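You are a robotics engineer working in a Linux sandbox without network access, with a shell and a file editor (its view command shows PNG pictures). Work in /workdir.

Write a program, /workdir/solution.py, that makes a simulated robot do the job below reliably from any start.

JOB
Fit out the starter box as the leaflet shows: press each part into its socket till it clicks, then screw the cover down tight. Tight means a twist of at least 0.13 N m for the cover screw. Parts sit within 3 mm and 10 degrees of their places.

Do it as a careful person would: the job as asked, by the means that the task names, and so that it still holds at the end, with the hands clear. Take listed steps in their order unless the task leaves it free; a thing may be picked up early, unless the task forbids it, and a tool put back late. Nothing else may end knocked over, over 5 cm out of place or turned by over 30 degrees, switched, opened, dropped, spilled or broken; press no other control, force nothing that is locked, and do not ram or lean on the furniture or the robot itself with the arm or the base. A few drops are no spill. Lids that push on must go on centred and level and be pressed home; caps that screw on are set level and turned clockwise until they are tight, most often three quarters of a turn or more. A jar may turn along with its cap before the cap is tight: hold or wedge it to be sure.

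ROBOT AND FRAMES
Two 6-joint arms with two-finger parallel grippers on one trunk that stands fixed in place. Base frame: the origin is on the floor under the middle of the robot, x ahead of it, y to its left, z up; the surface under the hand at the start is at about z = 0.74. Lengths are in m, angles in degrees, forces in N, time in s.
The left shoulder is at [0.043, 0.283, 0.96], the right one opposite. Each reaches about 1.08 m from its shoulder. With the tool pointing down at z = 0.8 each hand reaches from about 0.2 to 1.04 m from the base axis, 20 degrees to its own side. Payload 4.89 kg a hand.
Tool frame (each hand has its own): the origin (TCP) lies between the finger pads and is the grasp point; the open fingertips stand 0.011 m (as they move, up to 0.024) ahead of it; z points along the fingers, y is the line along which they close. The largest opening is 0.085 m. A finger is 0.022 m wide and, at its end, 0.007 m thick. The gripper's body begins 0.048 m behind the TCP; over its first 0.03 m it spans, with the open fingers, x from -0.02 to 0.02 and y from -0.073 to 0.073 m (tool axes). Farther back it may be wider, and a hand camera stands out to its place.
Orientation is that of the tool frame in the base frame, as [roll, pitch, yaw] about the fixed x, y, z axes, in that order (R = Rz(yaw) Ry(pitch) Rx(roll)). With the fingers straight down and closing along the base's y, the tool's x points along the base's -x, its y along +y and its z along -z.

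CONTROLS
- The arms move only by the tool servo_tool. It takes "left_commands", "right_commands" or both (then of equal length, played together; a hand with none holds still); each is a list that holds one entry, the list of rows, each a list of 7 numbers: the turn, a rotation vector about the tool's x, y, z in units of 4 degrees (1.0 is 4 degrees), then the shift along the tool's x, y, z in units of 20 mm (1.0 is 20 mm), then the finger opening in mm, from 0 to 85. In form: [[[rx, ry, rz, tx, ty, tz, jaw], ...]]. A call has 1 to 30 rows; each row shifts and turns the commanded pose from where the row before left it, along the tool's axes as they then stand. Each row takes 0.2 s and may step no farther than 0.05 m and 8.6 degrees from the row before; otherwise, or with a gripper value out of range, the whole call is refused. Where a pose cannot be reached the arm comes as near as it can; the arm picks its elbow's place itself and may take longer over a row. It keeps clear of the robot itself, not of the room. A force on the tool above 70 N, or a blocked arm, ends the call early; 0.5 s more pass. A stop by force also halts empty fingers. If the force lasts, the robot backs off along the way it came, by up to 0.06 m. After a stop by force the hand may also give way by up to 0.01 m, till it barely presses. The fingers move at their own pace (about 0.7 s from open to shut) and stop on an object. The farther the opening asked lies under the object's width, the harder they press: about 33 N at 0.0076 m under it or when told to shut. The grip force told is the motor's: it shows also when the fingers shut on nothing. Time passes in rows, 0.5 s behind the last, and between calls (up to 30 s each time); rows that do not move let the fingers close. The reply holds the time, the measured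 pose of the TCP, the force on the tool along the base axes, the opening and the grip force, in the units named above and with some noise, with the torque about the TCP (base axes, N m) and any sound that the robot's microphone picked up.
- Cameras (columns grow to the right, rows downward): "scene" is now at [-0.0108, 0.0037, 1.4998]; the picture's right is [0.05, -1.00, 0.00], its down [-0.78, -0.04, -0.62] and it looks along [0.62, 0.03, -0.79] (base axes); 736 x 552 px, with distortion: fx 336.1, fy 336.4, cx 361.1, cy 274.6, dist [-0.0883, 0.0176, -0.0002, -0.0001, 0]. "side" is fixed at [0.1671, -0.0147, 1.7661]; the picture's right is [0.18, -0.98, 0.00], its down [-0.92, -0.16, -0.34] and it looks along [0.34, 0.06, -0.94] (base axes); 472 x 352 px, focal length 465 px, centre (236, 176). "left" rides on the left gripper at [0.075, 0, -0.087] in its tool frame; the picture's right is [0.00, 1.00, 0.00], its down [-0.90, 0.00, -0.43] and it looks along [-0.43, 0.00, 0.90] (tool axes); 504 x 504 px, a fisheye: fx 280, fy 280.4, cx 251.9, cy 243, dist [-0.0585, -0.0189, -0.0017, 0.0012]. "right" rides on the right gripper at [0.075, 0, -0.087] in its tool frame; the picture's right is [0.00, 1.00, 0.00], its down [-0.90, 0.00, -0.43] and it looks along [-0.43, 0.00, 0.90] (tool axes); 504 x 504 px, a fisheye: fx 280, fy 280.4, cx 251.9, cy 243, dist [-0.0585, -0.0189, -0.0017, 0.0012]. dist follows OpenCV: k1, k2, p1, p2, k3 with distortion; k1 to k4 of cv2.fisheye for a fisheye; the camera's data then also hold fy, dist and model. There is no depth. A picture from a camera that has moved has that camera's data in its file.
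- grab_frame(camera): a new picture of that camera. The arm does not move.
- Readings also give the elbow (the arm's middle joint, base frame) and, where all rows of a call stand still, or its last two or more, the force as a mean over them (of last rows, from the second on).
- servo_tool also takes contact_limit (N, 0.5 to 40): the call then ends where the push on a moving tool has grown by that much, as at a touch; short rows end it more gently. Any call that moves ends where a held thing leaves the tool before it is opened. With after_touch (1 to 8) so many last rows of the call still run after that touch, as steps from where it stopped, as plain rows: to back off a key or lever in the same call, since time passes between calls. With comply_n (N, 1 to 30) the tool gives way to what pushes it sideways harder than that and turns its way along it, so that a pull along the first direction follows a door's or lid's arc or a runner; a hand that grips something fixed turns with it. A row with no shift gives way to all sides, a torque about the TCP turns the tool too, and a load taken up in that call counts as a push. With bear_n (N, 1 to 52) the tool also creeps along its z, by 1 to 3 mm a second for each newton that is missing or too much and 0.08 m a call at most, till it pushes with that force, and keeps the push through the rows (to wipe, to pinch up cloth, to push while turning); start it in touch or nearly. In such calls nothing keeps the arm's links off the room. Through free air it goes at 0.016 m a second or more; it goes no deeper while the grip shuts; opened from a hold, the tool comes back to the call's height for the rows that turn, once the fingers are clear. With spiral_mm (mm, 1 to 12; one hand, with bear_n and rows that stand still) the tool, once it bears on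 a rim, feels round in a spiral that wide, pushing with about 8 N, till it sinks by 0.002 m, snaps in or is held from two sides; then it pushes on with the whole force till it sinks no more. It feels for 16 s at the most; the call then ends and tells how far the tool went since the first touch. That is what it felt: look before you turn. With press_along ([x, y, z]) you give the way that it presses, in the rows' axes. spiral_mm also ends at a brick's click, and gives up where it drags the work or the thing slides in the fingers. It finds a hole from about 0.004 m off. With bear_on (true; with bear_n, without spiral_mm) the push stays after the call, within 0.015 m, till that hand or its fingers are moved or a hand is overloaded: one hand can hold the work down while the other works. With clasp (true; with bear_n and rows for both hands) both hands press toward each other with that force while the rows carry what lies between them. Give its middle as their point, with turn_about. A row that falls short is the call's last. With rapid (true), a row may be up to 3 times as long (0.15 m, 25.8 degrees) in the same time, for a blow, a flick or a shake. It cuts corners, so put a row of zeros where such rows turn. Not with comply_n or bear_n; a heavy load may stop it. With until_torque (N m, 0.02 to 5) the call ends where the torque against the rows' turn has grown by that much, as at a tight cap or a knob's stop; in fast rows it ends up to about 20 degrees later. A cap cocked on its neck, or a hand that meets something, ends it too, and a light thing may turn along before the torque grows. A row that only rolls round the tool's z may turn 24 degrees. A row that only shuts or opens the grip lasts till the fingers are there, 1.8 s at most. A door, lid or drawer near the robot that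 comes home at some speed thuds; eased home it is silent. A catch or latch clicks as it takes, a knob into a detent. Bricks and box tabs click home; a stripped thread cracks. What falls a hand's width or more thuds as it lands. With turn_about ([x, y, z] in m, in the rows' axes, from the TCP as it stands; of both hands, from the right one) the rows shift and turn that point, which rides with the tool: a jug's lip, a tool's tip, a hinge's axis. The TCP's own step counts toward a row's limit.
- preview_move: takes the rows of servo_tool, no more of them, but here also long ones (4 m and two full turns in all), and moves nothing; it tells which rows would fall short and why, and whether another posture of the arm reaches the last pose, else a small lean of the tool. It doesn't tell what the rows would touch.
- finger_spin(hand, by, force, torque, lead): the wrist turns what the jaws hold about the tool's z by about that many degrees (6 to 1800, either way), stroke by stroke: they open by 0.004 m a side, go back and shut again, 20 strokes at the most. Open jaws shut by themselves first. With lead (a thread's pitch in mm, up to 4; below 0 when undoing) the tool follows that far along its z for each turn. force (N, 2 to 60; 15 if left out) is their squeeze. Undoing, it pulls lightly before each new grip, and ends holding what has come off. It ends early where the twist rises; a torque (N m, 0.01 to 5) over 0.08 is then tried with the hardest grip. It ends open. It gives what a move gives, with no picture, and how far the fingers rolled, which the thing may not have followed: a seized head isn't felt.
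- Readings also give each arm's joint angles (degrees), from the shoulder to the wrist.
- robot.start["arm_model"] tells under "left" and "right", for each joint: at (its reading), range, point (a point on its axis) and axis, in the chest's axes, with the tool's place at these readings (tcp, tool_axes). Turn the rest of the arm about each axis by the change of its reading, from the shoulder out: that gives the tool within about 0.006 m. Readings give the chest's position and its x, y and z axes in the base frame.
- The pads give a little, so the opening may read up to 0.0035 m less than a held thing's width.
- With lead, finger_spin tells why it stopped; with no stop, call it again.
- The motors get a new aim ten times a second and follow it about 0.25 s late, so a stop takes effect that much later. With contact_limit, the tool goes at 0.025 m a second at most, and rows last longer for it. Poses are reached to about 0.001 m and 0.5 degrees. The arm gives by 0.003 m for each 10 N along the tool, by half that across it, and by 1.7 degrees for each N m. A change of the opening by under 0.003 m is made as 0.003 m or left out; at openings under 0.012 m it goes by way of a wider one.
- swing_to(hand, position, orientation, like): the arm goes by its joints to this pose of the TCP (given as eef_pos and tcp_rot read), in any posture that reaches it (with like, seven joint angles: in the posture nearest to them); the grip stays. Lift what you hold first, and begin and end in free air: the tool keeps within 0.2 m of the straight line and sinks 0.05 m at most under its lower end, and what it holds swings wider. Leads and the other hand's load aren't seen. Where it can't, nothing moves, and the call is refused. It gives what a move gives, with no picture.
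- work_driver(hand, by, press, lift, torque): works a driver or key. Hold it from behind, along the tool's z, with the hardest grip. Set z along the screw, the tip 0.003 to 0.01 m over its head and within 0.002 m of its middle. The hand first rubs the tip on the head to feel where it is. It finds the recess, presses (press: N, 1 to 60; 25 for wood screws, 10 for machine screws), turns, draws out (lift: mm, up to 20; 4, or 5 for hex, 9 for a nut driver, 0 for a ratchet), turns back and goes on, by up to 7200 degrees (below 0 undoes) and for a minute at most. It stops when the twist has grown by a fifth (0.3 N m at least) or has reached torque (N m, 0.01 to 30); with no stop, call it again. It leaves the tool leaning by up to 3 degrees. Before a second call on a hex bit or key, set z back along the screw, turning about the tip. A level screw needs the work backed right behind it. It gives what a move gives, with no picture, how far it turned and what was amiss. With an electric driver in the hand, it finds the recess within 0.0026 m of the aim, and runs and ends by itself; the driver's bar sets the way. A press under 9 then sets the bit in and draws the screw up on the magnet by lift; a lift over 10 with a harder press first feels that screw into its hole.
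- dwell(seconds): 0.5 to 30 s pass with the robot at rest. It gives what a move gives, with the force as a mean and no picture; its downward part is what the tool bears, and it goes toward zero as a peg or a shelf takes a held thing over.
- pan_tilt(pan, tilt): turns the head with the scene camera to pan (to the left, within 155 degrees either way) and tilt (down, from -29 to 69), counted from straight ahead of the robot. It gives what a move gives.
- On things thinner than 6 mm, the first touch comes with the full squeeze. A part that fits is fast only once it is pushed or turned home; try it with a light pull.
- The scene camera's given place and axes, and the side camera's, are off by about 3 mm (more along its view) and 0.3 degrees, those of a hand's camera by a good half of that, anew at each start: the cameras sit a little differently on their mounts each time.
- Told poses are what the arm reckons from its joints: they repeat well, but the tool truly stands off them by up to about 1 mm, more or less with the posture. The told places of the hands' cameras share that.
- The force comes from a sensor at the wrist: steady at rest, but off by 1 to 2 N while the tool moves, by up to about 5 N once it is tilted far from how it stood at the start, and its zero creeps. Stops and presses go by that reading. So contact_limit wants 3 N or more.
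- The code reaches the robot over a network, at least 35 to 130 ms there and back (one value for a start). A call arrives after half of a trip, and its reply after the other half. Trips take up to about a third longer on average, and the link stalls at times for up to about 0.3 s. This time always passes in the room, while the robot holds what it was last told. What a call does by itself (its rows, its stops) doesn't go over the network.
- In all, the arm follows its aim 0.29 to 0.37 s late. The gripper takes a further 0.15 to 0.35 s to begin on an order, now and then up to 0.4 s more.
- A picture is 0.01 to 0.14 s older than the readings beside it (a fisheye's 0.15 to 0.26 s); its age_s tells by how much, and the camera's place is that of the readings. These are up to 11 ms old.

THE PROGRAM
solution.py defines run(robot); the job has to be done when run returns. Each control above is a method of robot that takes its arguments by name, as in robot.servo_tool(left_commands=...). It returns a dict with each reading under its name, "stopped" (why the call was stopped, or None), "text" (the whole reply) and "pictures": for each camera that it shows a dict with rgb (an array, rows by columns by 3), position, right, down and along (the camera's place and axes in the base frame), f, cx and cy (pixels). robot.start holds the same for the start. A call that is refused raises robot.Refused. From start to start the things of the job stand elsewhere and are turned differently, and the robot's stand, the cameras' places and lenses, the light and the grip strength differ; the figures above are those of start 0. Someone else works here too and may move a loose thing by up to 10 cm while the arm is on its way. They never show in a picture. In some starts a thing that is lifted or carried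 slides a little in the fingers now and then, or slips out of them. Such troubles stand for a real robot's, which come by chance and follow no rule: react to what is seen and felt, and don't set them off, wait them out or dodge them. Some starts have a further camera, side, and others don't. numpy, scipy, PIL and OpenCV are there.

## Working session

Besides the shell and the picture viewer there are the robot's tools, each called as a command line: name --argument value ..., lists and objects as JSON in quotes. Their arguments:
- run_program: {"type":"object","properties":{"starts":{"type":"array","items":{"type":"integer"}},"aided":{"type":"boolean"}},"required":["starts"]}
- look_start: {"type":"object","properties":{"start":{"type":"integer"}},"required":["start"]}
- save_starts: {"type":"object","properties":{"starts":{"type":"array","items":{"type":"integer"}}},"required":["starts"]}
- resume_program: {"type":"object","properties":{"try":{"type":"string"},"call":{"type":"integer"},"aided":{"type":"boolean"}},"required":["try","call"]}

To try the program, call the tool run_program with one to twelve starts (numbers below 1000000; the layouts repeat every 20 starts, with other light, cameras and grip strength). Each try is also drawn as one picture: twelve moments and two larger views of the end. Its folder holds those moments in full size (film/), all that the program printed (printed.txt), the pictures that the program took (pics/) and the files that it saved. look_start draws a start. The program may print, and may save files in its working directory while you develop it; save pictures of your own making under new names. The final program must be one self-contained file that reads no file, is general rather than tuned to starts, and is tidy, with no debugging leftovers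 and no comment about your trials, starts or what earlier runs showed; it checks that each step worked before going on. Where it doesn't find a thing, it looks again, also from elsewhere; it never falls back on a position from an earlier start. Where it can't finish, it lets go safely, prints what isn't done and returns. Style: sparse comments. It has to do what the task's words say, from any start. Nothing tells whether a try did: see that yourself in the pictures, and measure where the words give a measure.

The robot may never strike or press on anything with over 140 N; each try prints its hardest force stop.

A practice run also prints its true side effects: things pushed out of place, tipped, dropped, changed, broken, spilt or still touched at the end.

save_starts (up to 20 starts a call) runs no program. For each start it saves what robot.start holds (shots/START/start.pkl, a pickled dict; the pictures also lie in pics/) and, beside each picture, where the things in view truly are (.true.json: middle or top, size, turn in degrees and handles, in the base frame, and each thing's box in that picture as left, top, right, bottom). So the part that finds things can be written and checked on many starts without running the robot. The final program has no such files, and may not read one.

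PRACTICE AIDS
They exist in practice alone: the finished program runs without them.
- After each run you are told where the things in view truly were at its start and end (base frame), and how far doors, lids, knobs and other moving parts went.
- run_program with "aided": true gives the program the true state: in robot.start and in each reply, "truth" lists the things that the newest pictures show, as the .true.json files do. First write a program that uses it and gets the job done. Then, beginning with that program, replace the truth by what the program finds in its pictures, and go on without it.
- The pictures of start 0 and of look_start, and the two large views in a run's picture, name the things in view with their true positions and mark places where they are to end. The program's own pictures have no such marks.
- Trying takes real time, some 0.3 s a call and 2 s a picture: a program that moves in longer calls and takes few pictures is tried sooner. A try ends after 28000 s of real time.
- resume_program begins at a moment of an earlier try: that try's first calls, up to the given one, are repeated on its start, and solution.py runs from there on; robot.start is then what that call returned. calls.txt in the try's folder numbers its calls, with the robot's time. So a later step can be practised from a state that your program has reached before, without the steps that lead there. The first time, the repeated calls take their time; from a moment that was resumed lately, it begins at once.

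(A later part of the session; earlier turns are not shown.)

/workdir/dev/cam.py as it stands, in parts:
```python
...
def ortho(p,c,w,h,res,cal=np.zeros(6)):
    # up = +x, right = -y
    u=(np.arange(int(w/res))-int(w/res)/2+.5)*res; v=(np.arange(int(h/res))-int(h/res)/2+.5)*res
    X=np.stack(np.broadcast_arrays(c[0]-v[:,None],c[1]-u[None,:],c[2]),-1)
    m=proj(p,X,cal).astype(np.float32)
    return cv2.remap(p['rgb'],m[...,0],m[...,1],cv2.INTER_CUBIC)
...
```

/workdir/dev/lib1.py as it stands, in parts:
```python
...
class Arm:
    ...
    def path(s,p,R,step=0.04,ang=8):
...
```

```bash
cd /workdir && cat > tmp/v.py <<'E'
import pickle,numpy as np,cv2,sys
A,L,S=pickle.load(open('runs/010_start%s/e7.pkl'%sys.argv[1],'rb'))
ims=[p['rgb'] for p in A[:11]]+[L[1]['rgb']]
m=np.vstack([np.hstack(ims[i:i+4]) for i in (0,4,8)])
cv2.imwrite('tmp/a.png',m[...,::-1])
print(A[5]['truth'])
print(S.keys())
E
python tmp/v.py 0
```

```text
[{'name': 'starter cover', 'centre': [0.575, 0.332, 0.798], 'size': [0.227, 0.137, 0.082], 'yaw': 4.0, 'tilt': 0, 'foot_top_z': [0.757, 0.839]}, {'name': 'start capacitor', 'centre': [0.633, -0.34, 0.757], 'size': [0.034, 0.034, 0.052], 'yaw': 133.0, 'tilt': 90, 'foot_top_z': [0.74, 0.774]}, {'name': 'air switch', 'centre': [0.734, -0.24, 0.758], 'size': [0.04, 0.053, 0.029], 'yaw': 168.0, 'tilt': 145, 'foot_top_z': [0.732, 0.784]}, {'name': 'start relay', 'centre': [0.677, -0.069, 0.768], 'size': [0.022, 0.032, 0.037], 'yaw': 10.0, 'tilt': 90, 'foot_top_z': [0.757, 0.779]}, {'name': 'surge module', 'centre': [0.678, 0.002, 0.766], 'size': [0.018, 0.036, 0.042], 'yaw': -91.0, 'tilt': 90, 'foot_top_z': [0.757, 0.775]}, {'name': 'overload breaker', 'centre': [0.708, -0.314, 0.748], 'size': [0.016, 0.03, 0.038], 'yaw': 43.0, 'tilt': 90, 'foot_top_z':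 [0.74, 0.756]}, {'name': 'red jumper', 'centre': [0.514, -0.236, 0.764], 'size': [0.014, 0.02, 0.024], 'yaw': 153.0, 'tilt': 90, 'foot_top_z': [0.757, 0.771]}, {'name': 'yellow jumper', 'centre': [0.411, -0.202, 0.747], 'size': [0.014, 0.02, 0.024], 'yaw': -102.0, 'tilt': 90, 'foot_top_z': [0.74, 0.754]}, {'name': 'green jumper', 'centre': [0.458, -0.206, 0.764], 'size': [0.014, 0.02, 0.024], 'yaw': 127.0, 'tilt': 90, 'foot_top_z': [0.757, 0.771]}, {'name': 'cartridge fuse', 'centre': [0.57, -0.217, 0.768], 'size': [0.051, 0.014, 0.014], 'yaw': 0.0, 'tilt': 0, 'foot_top_z': [0.761, 0.775]}, {'name': 'cartridge fuse', 'centre': [0.57, -0.271, 0.768], 'size': [0.051, 0.014, 0.014], 'yaw': 0.0, 'tilt': 0, 'foot_top_z': [0.761, 0.775]}, {'name': 'cover screw', 'centre': [0.498, 0.192, 0.772], 'size': [0.022, 0.022, 0.027], 'yaw': -90.0, 'tilt': 0, 'foot_top_z': [0.759, 0.786]}, {'name': 'cover screw', 'centre': [0.498, -0.11, 0.772], 'size': [0.022, 0.022, 0.027], 'yaw': -90.0, 'tilt': 0, 'foot_top_z': [0.759, 0.786]}, {'name': 'starter box leaflet', 'centre': [0.841, -0.04, 0.873], 'size': [0.42, 0.193, 0.265], 'yaw': -89.0, 'tilt': 0, 'foot_top_z': [0.74, 1.005]}, {'name': 'starter kit board', 'centre': [0.57, 0.045, 0.755], 'size': [0.7, 0.24, 0.03], 'yaw': -90.0, 'tilt': 0, 'foot_top_z': [0.74, 0.77]}, {'name': 'starter base', 'centre': [0.545, 0.045, 0.793], 'size': [0.22, 0.13, 0.072], 'yaw': -90.0, 'tilt': 0, 'foot_top_z': [0.757, 0.829]}]
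dict_keys(['stopped', 'text', 'time', 'left_eef_pos', 'left_tcp_rot', 'left_wrist_force', 'left_ft_torque', 'left_gripper_width', 'left_finger_force', 'left_joint angles', 'left_elbow', 'right_eef_pos', 'right_tcp_rot', 'right_wrist_force', 'right_ft_torque', 'right_gripper_width', 'right_finger_force', 'right_joint angles', 'right_elbow', 'chest position', 'chest axes', 'head pan, tilt', 'truth', 'pictures', 'arm_model'])
```

View /workdir/tmp/a.png

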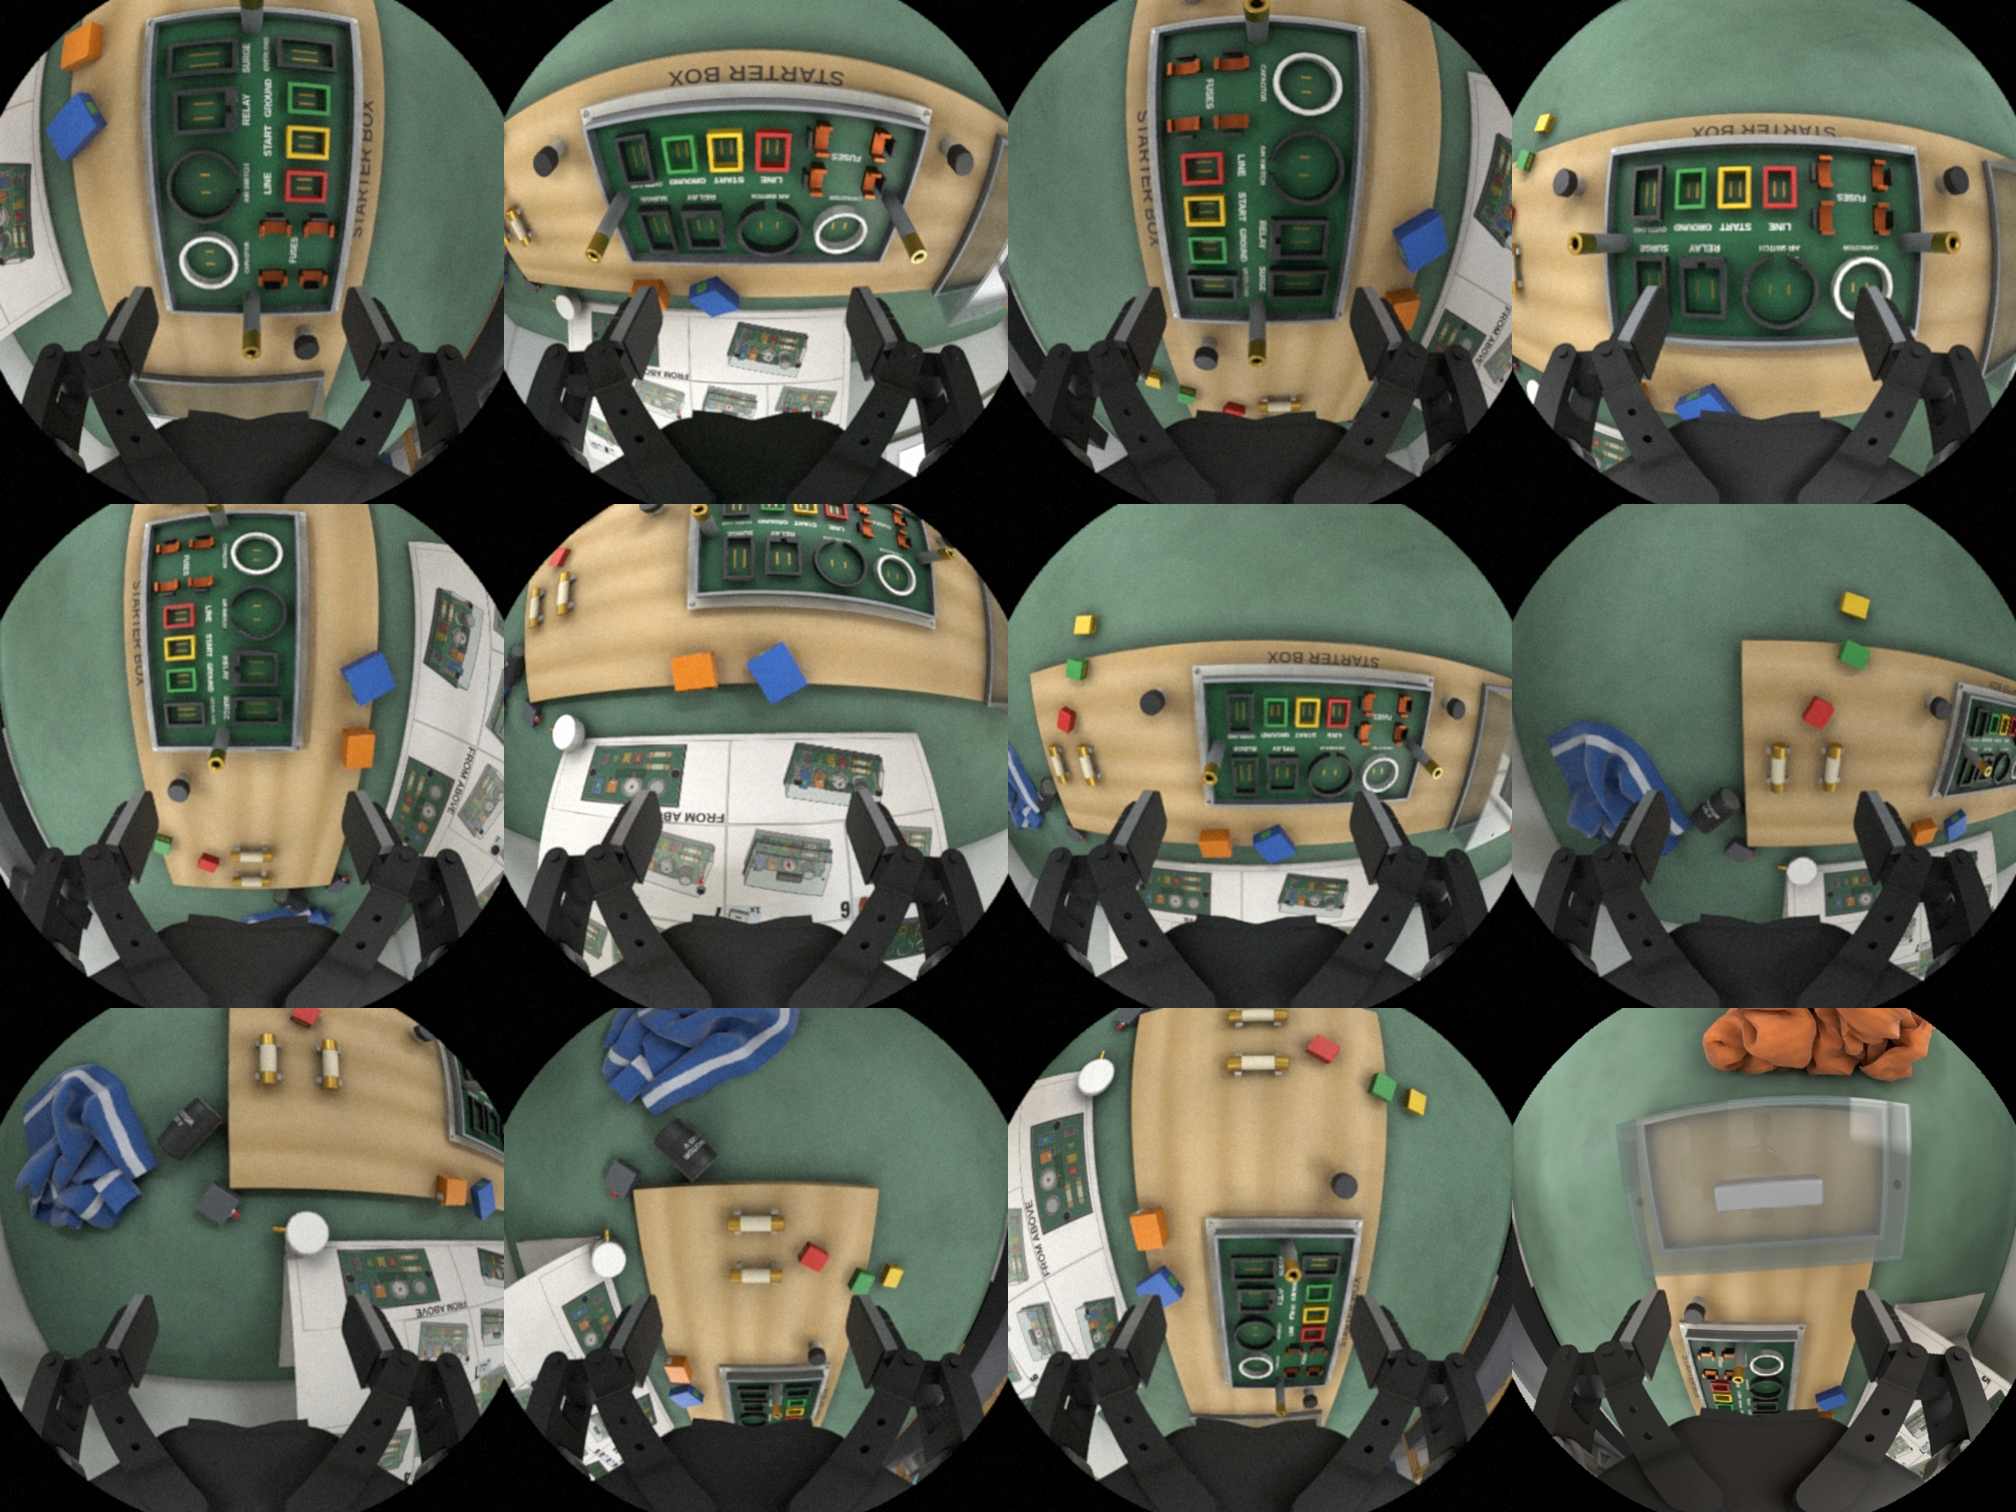

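run_program --starts '[10,11,12,13,14,15,16,17,18,19]' --aided true

```text
start 10: the program ran to its end; ended at 71 s after 39 calls; force stops 0; side effects: none; picture: runs/011_start10/film.png
truly, at the start (base frame, m): starter cover middle [0.57, 0.29, 0.798], turned 0.0 degrees; start capacitor middle [0.713, -0.305, 0.757], turned 6.0 degrees; air switch middle [0.648, -0.113, 0.771], turned -45.0 degrees; start relay middle [0.627, -0.353, 0.756], turned -74.0 degrees; surge module middle [0.577, -0.337, 0.749], turned 73.0 degrees; overload breaker middle [0.72, -0.236, 0.748], turned -7.0 degrees; red jumper middle [0.479, -0.163, 0.764], turned 82.0 degrees; yellow jumper middle [0.46, -0.224, 0.764], turned 63.0 degrees; green jumper middle [0.425, -0.121, 0.747], turned 5.0 degrees; cartridge fuse middle [0.57, -0.217, 0.768], turned 0.0 degrees; cartridge fuse middle [0.57, -0.271, 0.768], turned 0.0 degrees; cover screw middle [0.498, 0.192, 0.772], turned -90.0 degrees; cover screw middle [0.498, -0.11, 0.772], turned -90.0 degrees; starter base middle [0.545, 0.045, 0.793], turned -90.0 degrees; starter kit board middle [0.57, 0.045, 0.755], turned -90.0 degrees; shop towel middle [0.646, -0.482, 0.756], its own corners [[0.672, -0.504, 0.741], [0.706, -0.415, 0.772], [0.666, -0.375, 0.741], [0.547, -0.589, 0.741]], 27% lying open
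truly, at the end (base frame, m): starter cover middle [0.57, 0.29, 0.798], turned 0.0 degrees; start capacitor middle [0.713, -0.305, 0.757], turned 6.0 degrees; air switch middle [0.648, -0.113, 0.771], turned -45.0 degrees; start relay middle [0.627, -0.353, 0.756], turned -74.0 degrees; surge module middle [0.577, -0.337, 0.749], turned 73.0 degrees; overload breaker middle [0.72, -0.236, 0.748], turned -7.0 degrees; red jumper middle [0.479, -0.163, 0.764], turned 82.0 degrees; yellow jumper middle [0.46, -0.224, 0.764], turned 63.0 degrees; green jumper middle [0.425, -0.121, 0.747], turned 5.0 degrees; cartridge fuse middle [0.57, -0.217, 0.768], turned 0.0 degrees; cartridge fuse middle [0.57, -0.271, 0.768], turned 0.0 degrees; cover screw middle [0.498, 0.192, 0.772], turned -90.0 degrees; cover screw middle [0.498, -0.11, 0.772], turned -90.0 degrees; crumpled work shirt middle [0.629, 0.532, 0.786], its own corners (two of the hem, then the upper outer ends) [[0.586, 0.434, 0.742], [0.604, 0.465, 0.741], [0.668, 0.435, 0.771], [0.654, 0.436, 0.744]], the middle of its top edge [0.65, 0.59, 0.819], 13% lying open; shop towel middle [0.646, -0.482, 0.756], its own corners [[0.672, -0.504, 0.741], [0.706, -0.415, 0.772], [0.666, -0.375, 0.741], [0.547, -0.589, 0.741]], 27% lying open

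start 11: the program ran to its end; ended at 74 s after 39 calls; force stops 0; side effects: none; picture: runs/011_start11/film.png
truly, at the start (base frame, m): starter cover middle [0.57, 0.29, 0.798], turned 0.0 degrees; start capacitor middle [0.666, -0.046, 0.774], turned -167.0 degrees; air switch middle [0.642, -0.11, 0.771], turned 17.0 degrees; start relay middle [0.685, -0.252, 0.768], turned 19.0 degrees; surge module middle [0.665, 0.046, 0.766], turned 122.0 degrees; overload breaker middle [0.636, -0.188, 0.765], turned -173.0 degrees; red jumper middle [0.436, -0.231, 0.747], turned 105.0 degrees; yellow jumper middle [0.413, -0.125, 0.747], turned 61.0 degrees; green jumper middle [0.515, -0.315, 0.752], turned -104.0 degrees; cartridge fuse middle [0.57, -0.217, 0.768], turned 0.0 degrees; cartridge fuse middle [0.57, -0.271, 0.768], turned 0.0 degrees; cover screw middle [0.498, 0.192, 0.772], turned -90.0 degrees; cover screw middle [0.498, -0.11, 0.772], turned -90.0 degrees; starter base middle [0.545, 0.045, 0.793], turned -90.0 degrees; starter kit board middle [0.57, 0.045, 0.755], turned -90.0 degrees; shop towel middle [0.646, -0.483, 0.756], its own corners [[0.672, -0.504, 0.741], [0.706, -0.416, 0.772], [0.666, -0.375, 0.741], [0.547, -0.589, 0.741]], 27% lying open
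truly, at the end (base frame, m): starter cover middle [0.57, 0.29, 0.798], turned 0.0 degrees; start capacitor middle [0.666, -0.046, 0.774], turned -167.0 degrees; air switch middle [0.642, -0.11, 0.771], turned 17.0 degrees; start relay middle [0.685, -0.252, 0.768], turned 19.0 degrees; surge module middle [0.665, 0.046, 0.766], turned 122.0 degrees; overload breaker middle [0.636, -0.188, 0.765], turned -173.0 degrees; red jumper middle [0.436, -0.231, 0.747], turned 105.0 degrees; yellow jumper middle [0.413, -0.125, 0.747], turned 61.0 degrees; green jumper middle [0.515, -0.315, 0.752], turned -104.0 degrees; cartridge fuse middle [0.57, -0.217, 0.768], turned 0.0 degrees; cartridge fuse middle [0.57, -0.271, 0.768], turned 0.0 degrees; cover screw middle [0.498, 0.192, 0.772], turned -90.0 degrees; cover screw middle [0.498, -0.11, 0.772], turned -90.0 degrees; crumpled work shirt middle [0.629, 0.532, 0.786], its own corners (two of the hem, then the upper outer ends) [[0.586, 0.433, 0.742], [0.605, 0.465, 0.741], [0.669, 0.435, 0.771], [0.655, 0.436, 0.744]], the middle of its top edge [0.65, 0.59, 0.819], 13% lying open; shop towel middle [0.646, -0.483, 0.756], its own corners [[0.672, -0.504, 0.741], [0.706, -0.416, 0.772], [0.666, -0.375, 0.741], [0.547, -0.589, 0.741]], 27% lying open

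start 12: the program ran to its end; ended at 69 s after 39 calls; force stops 0; side effects: none; picture: runs/011_start12/film.png
truly, at the start (base frame, m): starter cover middle [0.57, 0.19, 0.798], turned 0.0 degrees; start capacitor middle [0.64, -0.215, 0.783], turned -90.0 degrees; air switch middle [0.662, -0.292, 0.771], turned -92.0 degrees; start relay middle [0.712, -0.339, 0.751], turned -170.0 degrees; surge module middle [0.722, -0.4, 0.749], turned -118.0 degrees; overload breaker middle [0.564, -0.289, 0.765], turned -171.0 degrees; red jumper middle [0.476, -0.288, 0.764], turned 106.0 degrees; yellow jumper middle [0.409, -0.173, 0.747], turned -139.0 degrees; green jumper middle [0.4, -0.309, 0.747], turned 137.0 degrees; cartridge fuse middle [0.57, -0.317, 0.768], turned 0.0 degrees; cartridge fuse middle [0.57, -0.371, 0.768], turned 0.0 degrees; cover screw middle [0.498, 0.092, 0.772], turned -90.0 degrees; cover screw middle [0.498, -0.21, 0.772], turned -90.0 degrees; starter base middle [0.545, -0.055, 0.793], turned -90.0 degrees; shop towel middle [0.646, -0.582, 0.756], its own corners [[0.672, -0.604, 0.741], [0.706, -0.515, 0.772], [0.666, -0.475, 0.741], [0.548, -0.689, 0.741]], 27% lying open; starter kit board middle [0.57, -0.055, 0.755], turned -90.0 degrees
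truly, at the end (base frame, m): starter cover middle [0.57, 0.19, 0.798], turned 0.0 degrees; start capacitor middle [0.64, -0.215, 0.783], turned -90.0 degrees; air switch middle [0.662, -0.292, 0.771], turned -92.0 degrees; start relay middle [0.712, -0.339, 0.751], turned -170.0 degrees; surge module middle [0.722, -0.4, 0.749], turned -118.0 degrees; overload breaker middle [0.564, -0.289, 0.765], turned -171.0 degrees; red jumper middle [0.476, -0.288, 0.764], turned 106.0 degrees; yellow jumper middle [0.409, -0.173, 0.747], turned -139.0 degrees; green jumper middle [0.4, -0.309, 0.747], turned 137.0 degrees; cartridge fuse middle [0.57, -0.317, 0.768], turned 0.0 degrees; cartridge fuse middle [0.57, -0.371, 0.768], turned 0.0 degrees; cover screw middle [0.498, 0.092, 0.772], turned -90.0 degrees; cover screw middle [0.498, -0.21, 0.772], turned -90.0 degrees; crumpled work shirt middle [0.629, 0.432, 0.786], its own corners (two of the hem, then the upper outer ends) [[0.586, 0.334, 0.742], [0.605, 0.365, 0.741], [0.668, 0.335, 0.771], [0.654, 0.336, 0.744]], the middle of its top edge [0.65, 0.49, 0.819], 13% lying open; shop towel middle [0.646, -0.582, 0.756], its own corners [[0.672, -0.604, 0.741], [0.706, -0.515, 0.772], [0.666, -0.475, 0.741], [0.548, -0.689, 0.741]], 27% lying open

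start 13: the program ran to its end; ended at 73 s after 39 calls; force stops 0; side effects: none; picture: runs/011_start13/film.png
truly, at the start (base frame, m): starter cover middle [0.67, 0.34, 0.798], turned 0.0 degrees; start capacitor middle [0.658, -0.111, 0.774], turned 8.0 degrees; air switch middle [0.807, -0.18, 0.762], turned -104.0 degrees; start relay middle [0.779, -0.306, 0.751], turned 108.0 degrees; surge module middle [0.748, 0.038, 0.766], turned -108.0 degrees; overload breaker middle [0.755, -0.015, 0.765], turned 170.0 degrees; red jumper middle [0.518, -0.058, 0.747], turned -78.0 degrees; yellow jumper middle [0.529, -0.15, 0.752], turned 178.0 degrees; green jumper middle [0.508, -0.16, 0.747], turned 7.0 degrees; cartridge fuse middle [0.67, -0.167, 0.768], turned 0.0 degrees; cartridge fuse middle [0.67, -0.221, 0.768], turned 0.0 degrees; cover screw middle [0.598, 0.242, 0.772], turned -90.0 degrees; cover screw middle [0.598, -0.06, 0.772], turned -90.0 degrees; starter base middle [0.645, 0.095, 0.793], turned -90.0 degrees; starter kit board middle [0.67, 0.095, 0.755], turned -90.0 degrees; shop towel middle [0.746, -0.433, 0.756], its own corners [[0.772, -0.454, 0.741], [0.806, -0.366, 0.772], [0.766, -0.325, 0.741], [0.647, -0.539, 0.741]], 27% lying open
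truly, at the end (base frame, m): starter cover middle [0.67, 0.34, 0.798], turned 0.0 degrees; start capacitor middle [0.658, -0.111, 0.774], turned 8.0 degrees; air switch middle [0.807, -0.18, 0.762], turned -104.0 degrees; start relay middle [0.779, -0.306, 0.751], turned 108.0 degrees; surge module middle [0.748, 0.038, 0.766], turned -108.0 degrees; overload breaker middle [0.755, -0.015, 0.765], turned 170.0 degrees; red jumper middle [0.518, -0.058, 0.747], turned -78.0 degrees; yellow jumper middle [0.529, -0.15, 0.752], turned 178.0 degrees; green jumper middle [0.508, -0.16, 0.747], turned 7.0 degrees; cartridge fuse middle [0.67, -0.167, 0.768], turned 0.0 degrees; cartridge fuse middle [0.67, -0.221, 0.768], turned 0.0 degrees; cover screw middle [0.598, 0.242, 0.772], turned -90.0 degrees; cover screw middle [0.598, -0.06, 0.772], turned -90.0 degrees; crumpled work shirt middle [0.729, 0.582, 0.786], its own corners (two of the hem, then the upper outer ends) [[0.686, 0.483, 0.742], [0.705, 0.515, 0.741], [0.769, 0.485, 0.771], [0.755, 0.486, 0.744]], the middle of its top edge [0.75, 0.64, 0.819], 13% lying open

start 14: the program ran to its end; ended at 71 s after 39 calls; force stops 0; side effects: none; picture: runs/011_start14/film.png
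truly, at the start (base frame, m): starter cover middle [0.62, 0.24, 0.798], turned 0.0 degrees; start capacitor middle [0.762, -0.251, 0.766], turned 4.0 degrees; air switch middle [0.609, -0.172, 0.771], turned 95.0 degrees; start relay middle [0.691, -0.382, 0.751], turned 2.0 degrees; surge module middle [0.764, -0.299, 0.756], turned 11.0 degrees; overload breaker middle [0.627, -0.381, 0.748], turned 110.0 degrees; red jumper middle [0.521, -0.345, 0.764], turned -113.0 degrees; yellow jumper middle [0.5, -0.307, 0.764], turned 179.0 degrees; green jumper middle [0.529, -0.21, 0.764], turned 169.0 degrees; cartridge fuse middle [0.62, -0.267, 0.768], turned 0.0 degrees; cartridge fuse middle [0.62, -0.321, 0.768], turned 0.0 degrees; cover screw middle [0.548, 0.142, 0.772], turned -90.0 degrees; cover screw middle [0.548, -0.16, 0.772], turned -90.0 degrees; starter base middle [0.595, -0.005, 0.793], turned -90.0 degrees; starter kit board middle [0.62, -0.005, 0.755], turned -90.0 degrees; starter box leaflet middle [0.897, -0.001, 0.873], turned -89.0 degrees
truly, at the end (base frame, m): starter cover middle [0.62, 0.24, 0.798], turned 0.0 degrees; start capacitor middle [0.762, -0.251, 0.766], turned 4.0 degrees; air switch middle [0.609, -0.172, 0.771], turned 95.0 degrees; start relay middle [0.691, -0.382, 0.751], turned 2.0 degrees; surge module middle [0.764, -0.299, 0.756], turned 11.0 degrees; overload breaker middle [0.627, -0.381, 0.748], turned 110.0 degrees; red jumper middle [0.521, -0.345, 0.764], turned -113.0 degrees; yellow jumper middle [0.5, -0.307, 0.764], turned 179.0 degrees; green jumper middle [0.529, -0.21, 0.764], turned 169.0 degrees; cartridge fuse middle [0.62, -0.267, 0.768], turned 0.0 degrees; cartridge fuse middle [0.62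, -0.321, 0.768], turned 0.0 degrees; cover screw middle [0.548, 0.142, 0.772], turned -90.0 degrees; cover screw middle [0.548, -0.16, 0.772], turned -90.0 degrees; crumpled work shirt middle [0.679, 0.482, 0.786], its own corners (two of the hem, then the upper outer ends) [[0.636, 0.384, 0.742], [0.654, 0.415, 0.741], [0.718, 0.385, 0.771], [0.704, 0.386, 0.744]], the middle of its top edge [0.7, 0.54, 0.819], 13% lying open

start 15: the program ran to its end; ended at 70 s after 39 calls; force stops 0; side effects: none; picture: runs/011_start15/film.png
truly, at the start (base frame, m): starter cover middle [0.62, 0.24, 0.798], turned 0.0 degrees; start capacitor middle [0.688, -0.237, 0.774], turned -166.0 degrees; air switch middle [0.656, -0.392, 0.755], turned 89.0 degrees; start relay middle [0.682, -0.289, 0.768], turned -76.0 degrees; surge module middle [0.754, -0.347, 0.758], turned -3.0 degrees; overload breaker middle [0.702, -0.109, 0.765], turned 156.0 degrees; red jumper middle [0.457, -0.35, 0.747], turned -41.0 degrees; yellow jumper middle [0.486, -0.26, 0.747], turned 101.0 degrees; green jumper middle [0.56, -0.203, 0.764], turned -82.0 degrees; cartridge fuse middle [0.62, -0.267, 0.768], turned 0.0 degrees; cartridge fuse middle [0.62, -0.321, 0.768], turned 0.0 degrees; cover screw middle [0.548, 0.142, 0.772], turned -90.0 degrees; cover screw middle [0.548, -0.16, 0.772], turned -90.0 degrees; shop towel middle [0.696, -0.532, 0.756], its own corners [[0.722, -0.554, 0.741], [0.756, -0.465, 0.772], [0.716, -0.425, 0.741], [0.598, -0.639, 0.741]], 27% lying open; starter base middle [0.595, -0.005, 0.793], turned -90.0 degrees; starter kit board middle [0.62, -0.005, 0.755], turned -90.0 degrees
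truly, at the end (base frame, m): starter cover middle [0.62, 0.24, 0.798], turned 0.0 degrees; start capacitor middle [0.688, -0.237, 0.774], turned -166.0 degrees; air switch middle [0.656, -0.392, 0.755], turned 89.0 degrees; start relay middle [0.682, -0.289, 0.768], turned -76.0 degrees; surge module middle [0.754, -0.347, 0.758], turned -3.0 degrees; overload breaker middle [0.702, -0.109, 0.765], turned 156.0 degrees; red jumper middle [0.457, -0.35, 0.747], turned -41.0 degrees; yellow jumper middle [0.486, -0.26, 0.747], turned 101.0 degrees; green jumper middle [0.56, -0.203, 0.764], turned -82.0 degrees; cartridge fuse middle [0.62, -0.267, 0.768], turned 0.0 degrees; cartridge fuse middle [0.62, -0.321, 0.768], turned 0.0 degrees; cover screw middle [0.548, 0.142, 0.772], turned -90.0 degrees; cover screw middle [0.548, -0.16, 0.772], turned -90.0 degrees; crumpled work shirt middle [0.679, 0.482, 0.786], its own corners (two of the hem, then the upper outer ends) [[0.636, 0.384, 0.742], [0.654, 0.415, 0.741], [0.718, 0.385, 0.771], [0.704, 0.386, 0.744]], the middle of its top edge [0.7, 0.54, 0.819], 13% lying open

start 16: the program ran to its end; ended at 70 s after 39 calls; force stops 0; side effects: none; picture: runs/011_start16/film.png
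truly, at the start (base frame, m): starter cover middle [0.57, 0.29, 0.798], turned 0.0 degrees; start capacitor middle [0.646, -0.148, 0.774], turned 175.0 degrees; air switch middle [0.716, -0.257, 0.755], turned -27.0 degrees; start relay middle [0.712, -0.327, 0.751], turned 45.0 degrees; surge module middle [0.636, -0.09, 0.766], turned 45.0 degrees; overload breaker middle [0.565, -0.34, 0.748], turned -66.0 degrees; red jumper middle [0.49, -0.238, 0.764], turned 18.0 degrees; yellow jumper middle [0.408, -0.149, 0.747], turned -57.0 degrees; green jumper middle [0.426, -0.04, 0.747], turned 91.0 degrees; cartridge fuse middle [0.57, -0.217, 0.768], turned 0.0 degrees; cartridge fuse middle [0.57, -0.271, 0.768], turned 0.0 degrees; cover screw middle [0.498, 0.192, 0.772], turned -90.0 degrees; cover screw middle [0.498, -0.11, 0.772], turned -90.0 degrees; shop towel middle [0.646, -0.482, 0.756], its own corners [[0.672, -0.504, 0.741], [0.706, -0.415, 0.772], [0.666, -0.375, 0.741], [0.547, -0.589, 0.741]], 27% lying open; starter base middle [0.545, 0.045, 0.793], turned -90.0 degrees; starter kit board middle [0.57, 0.045, 0.755], turned -90.0 degrees
truly, at the end (base frame, m): starter cover middle [0.57, 0.29, 0.798], turned 0.0 degrees; start capacitor middle [0.646, -0.148, 0.774], turned 175.0 degrees; air switch middle [0.716, -0.257, 0.755], turned -27.0 degrees; start relay middle [0.712, -0.327, 0.751], turned 45.0 degrees; surge module middle [0.636, -0.09, 0.766], turned 45.0 degrees; overload breaker middle [0.565, -0.34, 0.748], turned -66.0 degrees; red jumper middle [0.49, -0.238, 0.764], turned 18.0 degrees; yellow jumper middle [0.408, -0.149, 0.747], turned -57.0 degrees; green jumper middle [0.426, -0.04, 0.747], turned 91.0 degrees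; cartridge fuse middle [0.57, -0.217, 0.768], turned 0.0 degrees; cartridge fuse middle [0.57, -0.271, 0.768], turned 0.0 degrees; cover screw middle [0.498, 0.192, 0.772], turned -90.0 degrees; cover screw middle [0.498, -0.11, 0.772], turned -90.0 degrees; crumpled work shirt middle [0.629, 0.532, 0.786], its own corners (two of the hem, then the upper outer ends) [[0.586, 0.434, 0.742], [0.604, 0.465, 0.741], [0.668, 0.435, 0.771], [0.654, 0.436, 0.744]], the middle of its top edge [0.65, 0.59, 0.819], 13% lying open; shop towel middle [0.646, -0.482, 0.756], its own corners [[0.672, -0.504, 0.741], [0.706, -0.415, 0.772], [0.666, -0.375, 0.741], [0.547, -0.589, 0.741]], 27% lying open

start 17: the program ran to its end; ended at 69 s after 39 calls; force stops 0; side effects: none; picture: runs/011_start17/film.png
truly, at the start (base frame, m): starter cover middle [0.62, 0.24, 0.798], turned 0.0 degrees; start capacitor middle [0.713, -0.024, 0.774], turned -113.0 degrees; air switch middle [0.606, -0.165, 0.771], turned -53.0 degrees; start relay middle [0.793, -0.31, 0.751], turned -150.0 degrees; surge module middle [0.668, -0.388, 0.749], turned 44.0 degrees; overload breaker middle [0.668, -0.148, 0.765], turned 170.0 degrees; red jumper middle [0.467, -0.341, 0.747], turned 121.0 degrees; yellow jumper middle [0.456, -0.116, 0.747], turned -169.0 degrees; green jumper middle [0.477, -0.225, 0.747], turned 32.0 degrees; cartridge fuse middle [0.62, -0.267, 0.768], turned 0.0 degrees; cartridge fuse middle [0.62, -0.321, 0.768], turned 0.0 degrees; cover screw middle [0.548, 0.142, 0.772], turned -90.0 degrees; cover screw middle [0.548, -0.16, 0.772], turned -90.0 degrees; starter base middle [0.595, -0.005, 0.793], turned -90.0 degrees; starter kit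 board middle [0.62, -0.005, 0.755], turned -90.0 degrees; shop towel middle [0.696, -0.532, 0.756], its own corners [[0.722, -0.554, 0.741], [0.756, -0.465, 0.772], [0.716, -0.425, 0.741], [0.598, -0.639, 0.741]], 27% lying open
truly, at the end (base frame, m): starter cover middle [0.62, 0.24, 0.798], turned 0.0 degrees; start capacitor middle [0.713, -0.024, 0.774], turned -113.0 degrees; air switch middle [0.606, -0.165, 0.771], turned -53.0 degrees; start relay middle [0.793, -0.31, 0.751], turned -150.0 degrees; surge module middle [0.668, -0.388, 0.749], turned 44.0 degrees; overload breaker middle [0.668, -0.148, 0.765], turned 170.0 degrees; red jumper middle [0.467, -0.341, 0.747], turned 121.0 degrees; yellow jumper middle [0.456, -0.116, 0.747], turned -169.0 degrees; green jumper middle [0.477, -0.225, 0.747], turned 32.0 degrees; cartridge fuse middle [0.62, -0.267, 0.768], turned 0.0 degrees; cartridge fuse middle [0.62, -0.321, 0.768], turned 0.0 degrees; cover screw middle [0.548, 0.142, 0.772], turned -90.0 degrees; cover screw middle [0.548, -0.16, 0.772], turned -90.0 degrees; crumpled work shirt middle [0.679, 0.482, 0.786], its own corners (two of the hem, then the upper outer ends) [[0.636, 0.384, 0.742], [0.654, 0.415, 0.741], [0.718, 0.385, 0.771], [0.704, 0.386, 0.744]], the middle of its top edge [0.7, 0.54, 0.819], 13% lying open

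start 18: the program ran to its end; ended at 72 s after 39 calls; force stops 0; side effects: none; picture: runs/011_start18/film.png
truly, at the start (base frame, m): starter cover middle [0.561, 0.199, 0.798], turned 0.0 degrees; start capacitor middle [0.661, -0.154, 0.774], turned 138.0 degrees; air switch middle [0.667, -0.293, 0.771], turned 0.0 degrees; start relay middle [0.591, -0.45, 0.751], turned -74.0 degrees; surge module middle [0.734, -0.393, 0.749], turned -142.0 degrees; overload breaker middle [0.604, -0.215, 0.765], turned -178.0 degrees; red jumper middle [0.451, -0.267, 0.764], turned 171.0 degrees; yellow jumper middle [0.434, -0.116, 0.747], turned 107.0 degrees; green jumper middle [0.423, -0.199, 0.747], turned 7.0 degrees; cartridge fuse middle [0.57, -0.317, 0.768], turned 0.0 degrees; cartridge fuse middle [0.57, -0.371, 0.768], turned 0.0 degrees; cover screw middle [0.498, 0.092, 0.772], turned -90.0 degrees; cover screw middle [0.498, -0.21, 0.772], turned -90.0 degrees; starter base middle [0.545, -0.055, 0.793], turned -90.0 degrees; shop towel middle [0.646, -0.582, 0.756], its own corners [[0.672, -0.604, 0.741], [0.706, -0.515, 0.772], [0.666, -0.475, 0.741], [0.548, -0.689, 0.741]], 27% lying open; starter kit board middle [0.57, -0.055, 0.755], turned -90.0 degrees
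truly, at the end (base frame, m): starter cover middle [0.561, 0.199, 0.798], turned 0.0 degrees; start capacitor middle [0.661, -0.154, 0.774], turned 138.0 degrees; air switch middle [0.667, -0.293, 0.771], turned 0.0 degrees; start relay middle [0.591, -0.45, 0.751], turned -74.0 degrees; surge module middle [0.734, -0.393, 0.749], turned -142.0 degrees; overload breaker middle [0.604, -0.215, 0.765], turned -178.0 degrees; red jumper middle [0.451, -0.267, 0.764], turned 171.0 degrees; yellow jumper middle [0.434, -0.116, 0.747], turned 107.0 degrees; green jumper middle [0.423, -0.199, 0.747], turned 7.0 degrees; cartridge fuse middle [0.57, -0.317, 0.768], turned 0.0 degrees; cartridge fuse middle [0.57, -0.371, 0.768], turned 0.0 degrees; cover screw middle [0.498, 0.092, 0.772], turned -90.0 degrees; cover screw middle [0.498, -0.21, 0.772], turned -90.0 degrees; crumpled work shirt middle [0.629, 0.432, 0.786], its own corners (two of the hem, then the upper outer ends) [[0.586, 0.334, 0.742], [0.605, 0.365, 0.741], [0.668, 0.335, 0.771], [0.654, 0.336, 0.744]], the middle of its top edge [0.65, 0.49, 0.819], 13% lying open; shop towel middle [0.646, -0.582, 0.756], its own corners [[0.672, -0.604, 0.741], [0.706, -0.515, 0.772], [0.666, -0.475, 0.741], [0.548, -0.689, 0.741]], 27% lying open

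start 19: the program ran to its end; ended at 70 s after 39 calls; force stops 0; side effects: none; picture: runs/011_start19/film.png
truly, at the start (base frame, m): starter cover middle [0.62, 0.39, 0.798], turned 0.0 degrees; start capacitor middle [0.718, 0.173, 0.774], turned 122.0 degrees; air switch middle [0.713, -0.109, 0.771], turned -71.0 degrees; start relay middle [0.723, -0.198, 0.768], turned -99.0 degrees; surge module middle [0.697, -0.028, 0.766], turned 73.0 degrees; overload breaker middle [0.648, -0.075, 0.765], turned -179.0 degrees; red jumper middle [0.49, 0.076, 0.756], turned 180.0 degrees; yellow jumper middle [0.459, -0.036, 0.747], turned -137.0 degrees; green jumper middle [0.474, 0.006, 0.752], turned -173.0 degrees; cartridge fuse middle [0.62, -0.117, 0.768], turned 0.0 degrees; cartridge fuse middle [0.62, -0.171, 0.768], turned 0.0 degrees; cover screw middle [0.548, 0.292, 0.772], turned -90.0 degrees; cover screw middle [0.548, -0.01, 0.772], turned -90.0 degrees; shop towel middle [0.696, -0.382, 0.756], its own corners [[0.722, -0.404, 0.741], [0.756, -0.315, 0.772], [0.716, -0.275, 0.741], [0.597, -0.489, 0.741]], 27% lying open; starter box leaflet middle [0.875, 0.207, 0.873], turned -95.0 degrees; crumpled work shirt middle [0.678, 0.632, 0.786], its own corners (two of the hem, then the upper outer ends) [[0.636, 0.534, 0.742], [0.654, 0.565, 0.741], [0.718, 0.535, 0.771], [0.704, 0.536, 0.744]], the middle of its top edge [0.7, 0.69, 0.819], 13% lying open
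truly, at the end (base frame, m): starter cover middle [0.62, 0.39, 0.798], turned 0.0 degrees; start capacitor middle [0.718, 0.173, 0.774], turned 122.0 degrees; air switch middle [0.713, -0.109, 0.771], turned -71.0 degrees; start relay middle [0.723, -0.198, 0.768], turned -99.0 degrees; surge module middle [0.697, -0.028, 0.766], turned 73.0 degrees; overload breaker middle [0.648, -0.075, 0.765], turned -179.0 degrees; red jumper middle [0.49, 0.076, 0.756], turned 180.0 degrees; yellow jumper middle [0.459, -0.036, 0.747], turned -137.0 degrees; green jumper middle [0.474, 0.006, 0.752], turned -173.0 degrees; cartridge fuse middle [0.62, -0.117, 0.768], turned 0.0 degrees; cartridge fuse middle [0.62, -0.171, 0.768], turned 0.0 degrees; cover screw middle [0.548, 0.292, 0.772], turned -90.0 degrees; cover screw middle [0.548, -0.01, 0.772], turned -90.0 degrees; crumpled work shirt middle [0.678, 0.632, 0.786], its own corners (two of the hem, then the upper outer ends) [[0.636, 0.534, 0.742], [0.654, 0.565, 0.741], [0.718, 0.535, 0.771], [0.704, 0.536, 0.744]], the middle of its top edge [0.7, 0.69, 0.819], 13% lying open; shop towel middle [0.696, -0.382, 0.756], its own corners [[0.722, -0.404, 0.741], [0.756, -0.315, 0.772], [0.716, -0.275, 0.741], [0.597, -0.489, 0.741]], 27% lying open
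```

```bash
cd /workdir && mkdir -p data && for k in 0 1 2 3 4 5 6 7 8 9; do ln -sf ../runs/010_start$k/e7.pkl data/s$k.pkl; done; for k in 10 11 12 13 14 15 16 17 18 19; do ln -sf ../runs/011_start$k/e7.pkl data/s$k.pkl; done
cat > tmp/v.py <<'E'
import pickle,numpy as np,cv2,sys
sys.path.insert(0,'dev')
from cam import *
ims=[]
for k in range(20):
    A,L,S=pickle.load(open('data/s%d.pkl'%k,'rb'))
    T={t['name']:t for p in A for t in p['truth']}
    O=np.array(T['starter base']['centre']);O[2]=.757
    im=ortho(A[11],O+[0.03,-0.17,0],0.62,0.46,0.00125)
    im=cv2.putText(im.copy(),str(k),(5,25),0,0.8,(255,255,0),2)
    ims.append(im)
    lf=T.get('starter box leaflet')
    print(k,np.round(O,3)[:2],lf and (np.round((np.array(lf['centre'])-O)*1000)[:2],lf['yaw']))
m=np.vstack([np.hstack(ims[i:i+4]) for i in range(0,20,4)])
cv2.imwrite('tmp/a.png',m[...,::-1])
E
python tmp/v.py
```

```text
0 [0.545 0.045] (array([296., -85.]), -89.0)
1 [0.545 0.045] (array([285.,  82.]), -85.0)
2 [ 0.595 -0.005] (array([299.,  49.]), -90.0)
3 [0.545 0.145] (array([280.,  40.]), -92.0)
4 [0.645 0.095] (array([297., -45.]), -92.0)
5 [ 0.595 -0.005] (array([284.,  34.]), -85.0)
6 [0.545 0.045] (array([296.,  72.]), -87.0)
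7 [0.545 0.095] (array([290.,  66.]), -87.0)
8 [ 0.545 -0.005] (array([271.,  64.]), -86.0)
9 [0.595 0.045] (array([312.,  22.]), -88.0)
10 [0.545 0.045] (array([290.,  49.]), -88.0)
11 [0.545 0.045] (array([309.,  25.]), -88.0)
12 [ 0.545 -0.055] (array([302.,  12.]), -86.0)
13 [0.645 0.095] (array([305.,  36.]), -92.0)
14 [ 0.595 -0.005] (array([302.,   4.]), -89.0)
15 [ 0.595 -0.005] (array([277.,  15.]), -86.0)
16 [0.545 0.045] (array([297.,  33.]), -85.0)
17 [ 0.595 -0.005] (array([311.,  34.]), -93.0)
18 [ 0.545 -0.055] (array([281., -19.]), -88.0)
19 [0.595 0.145] (array([280.,  62.]), -95.0)
```

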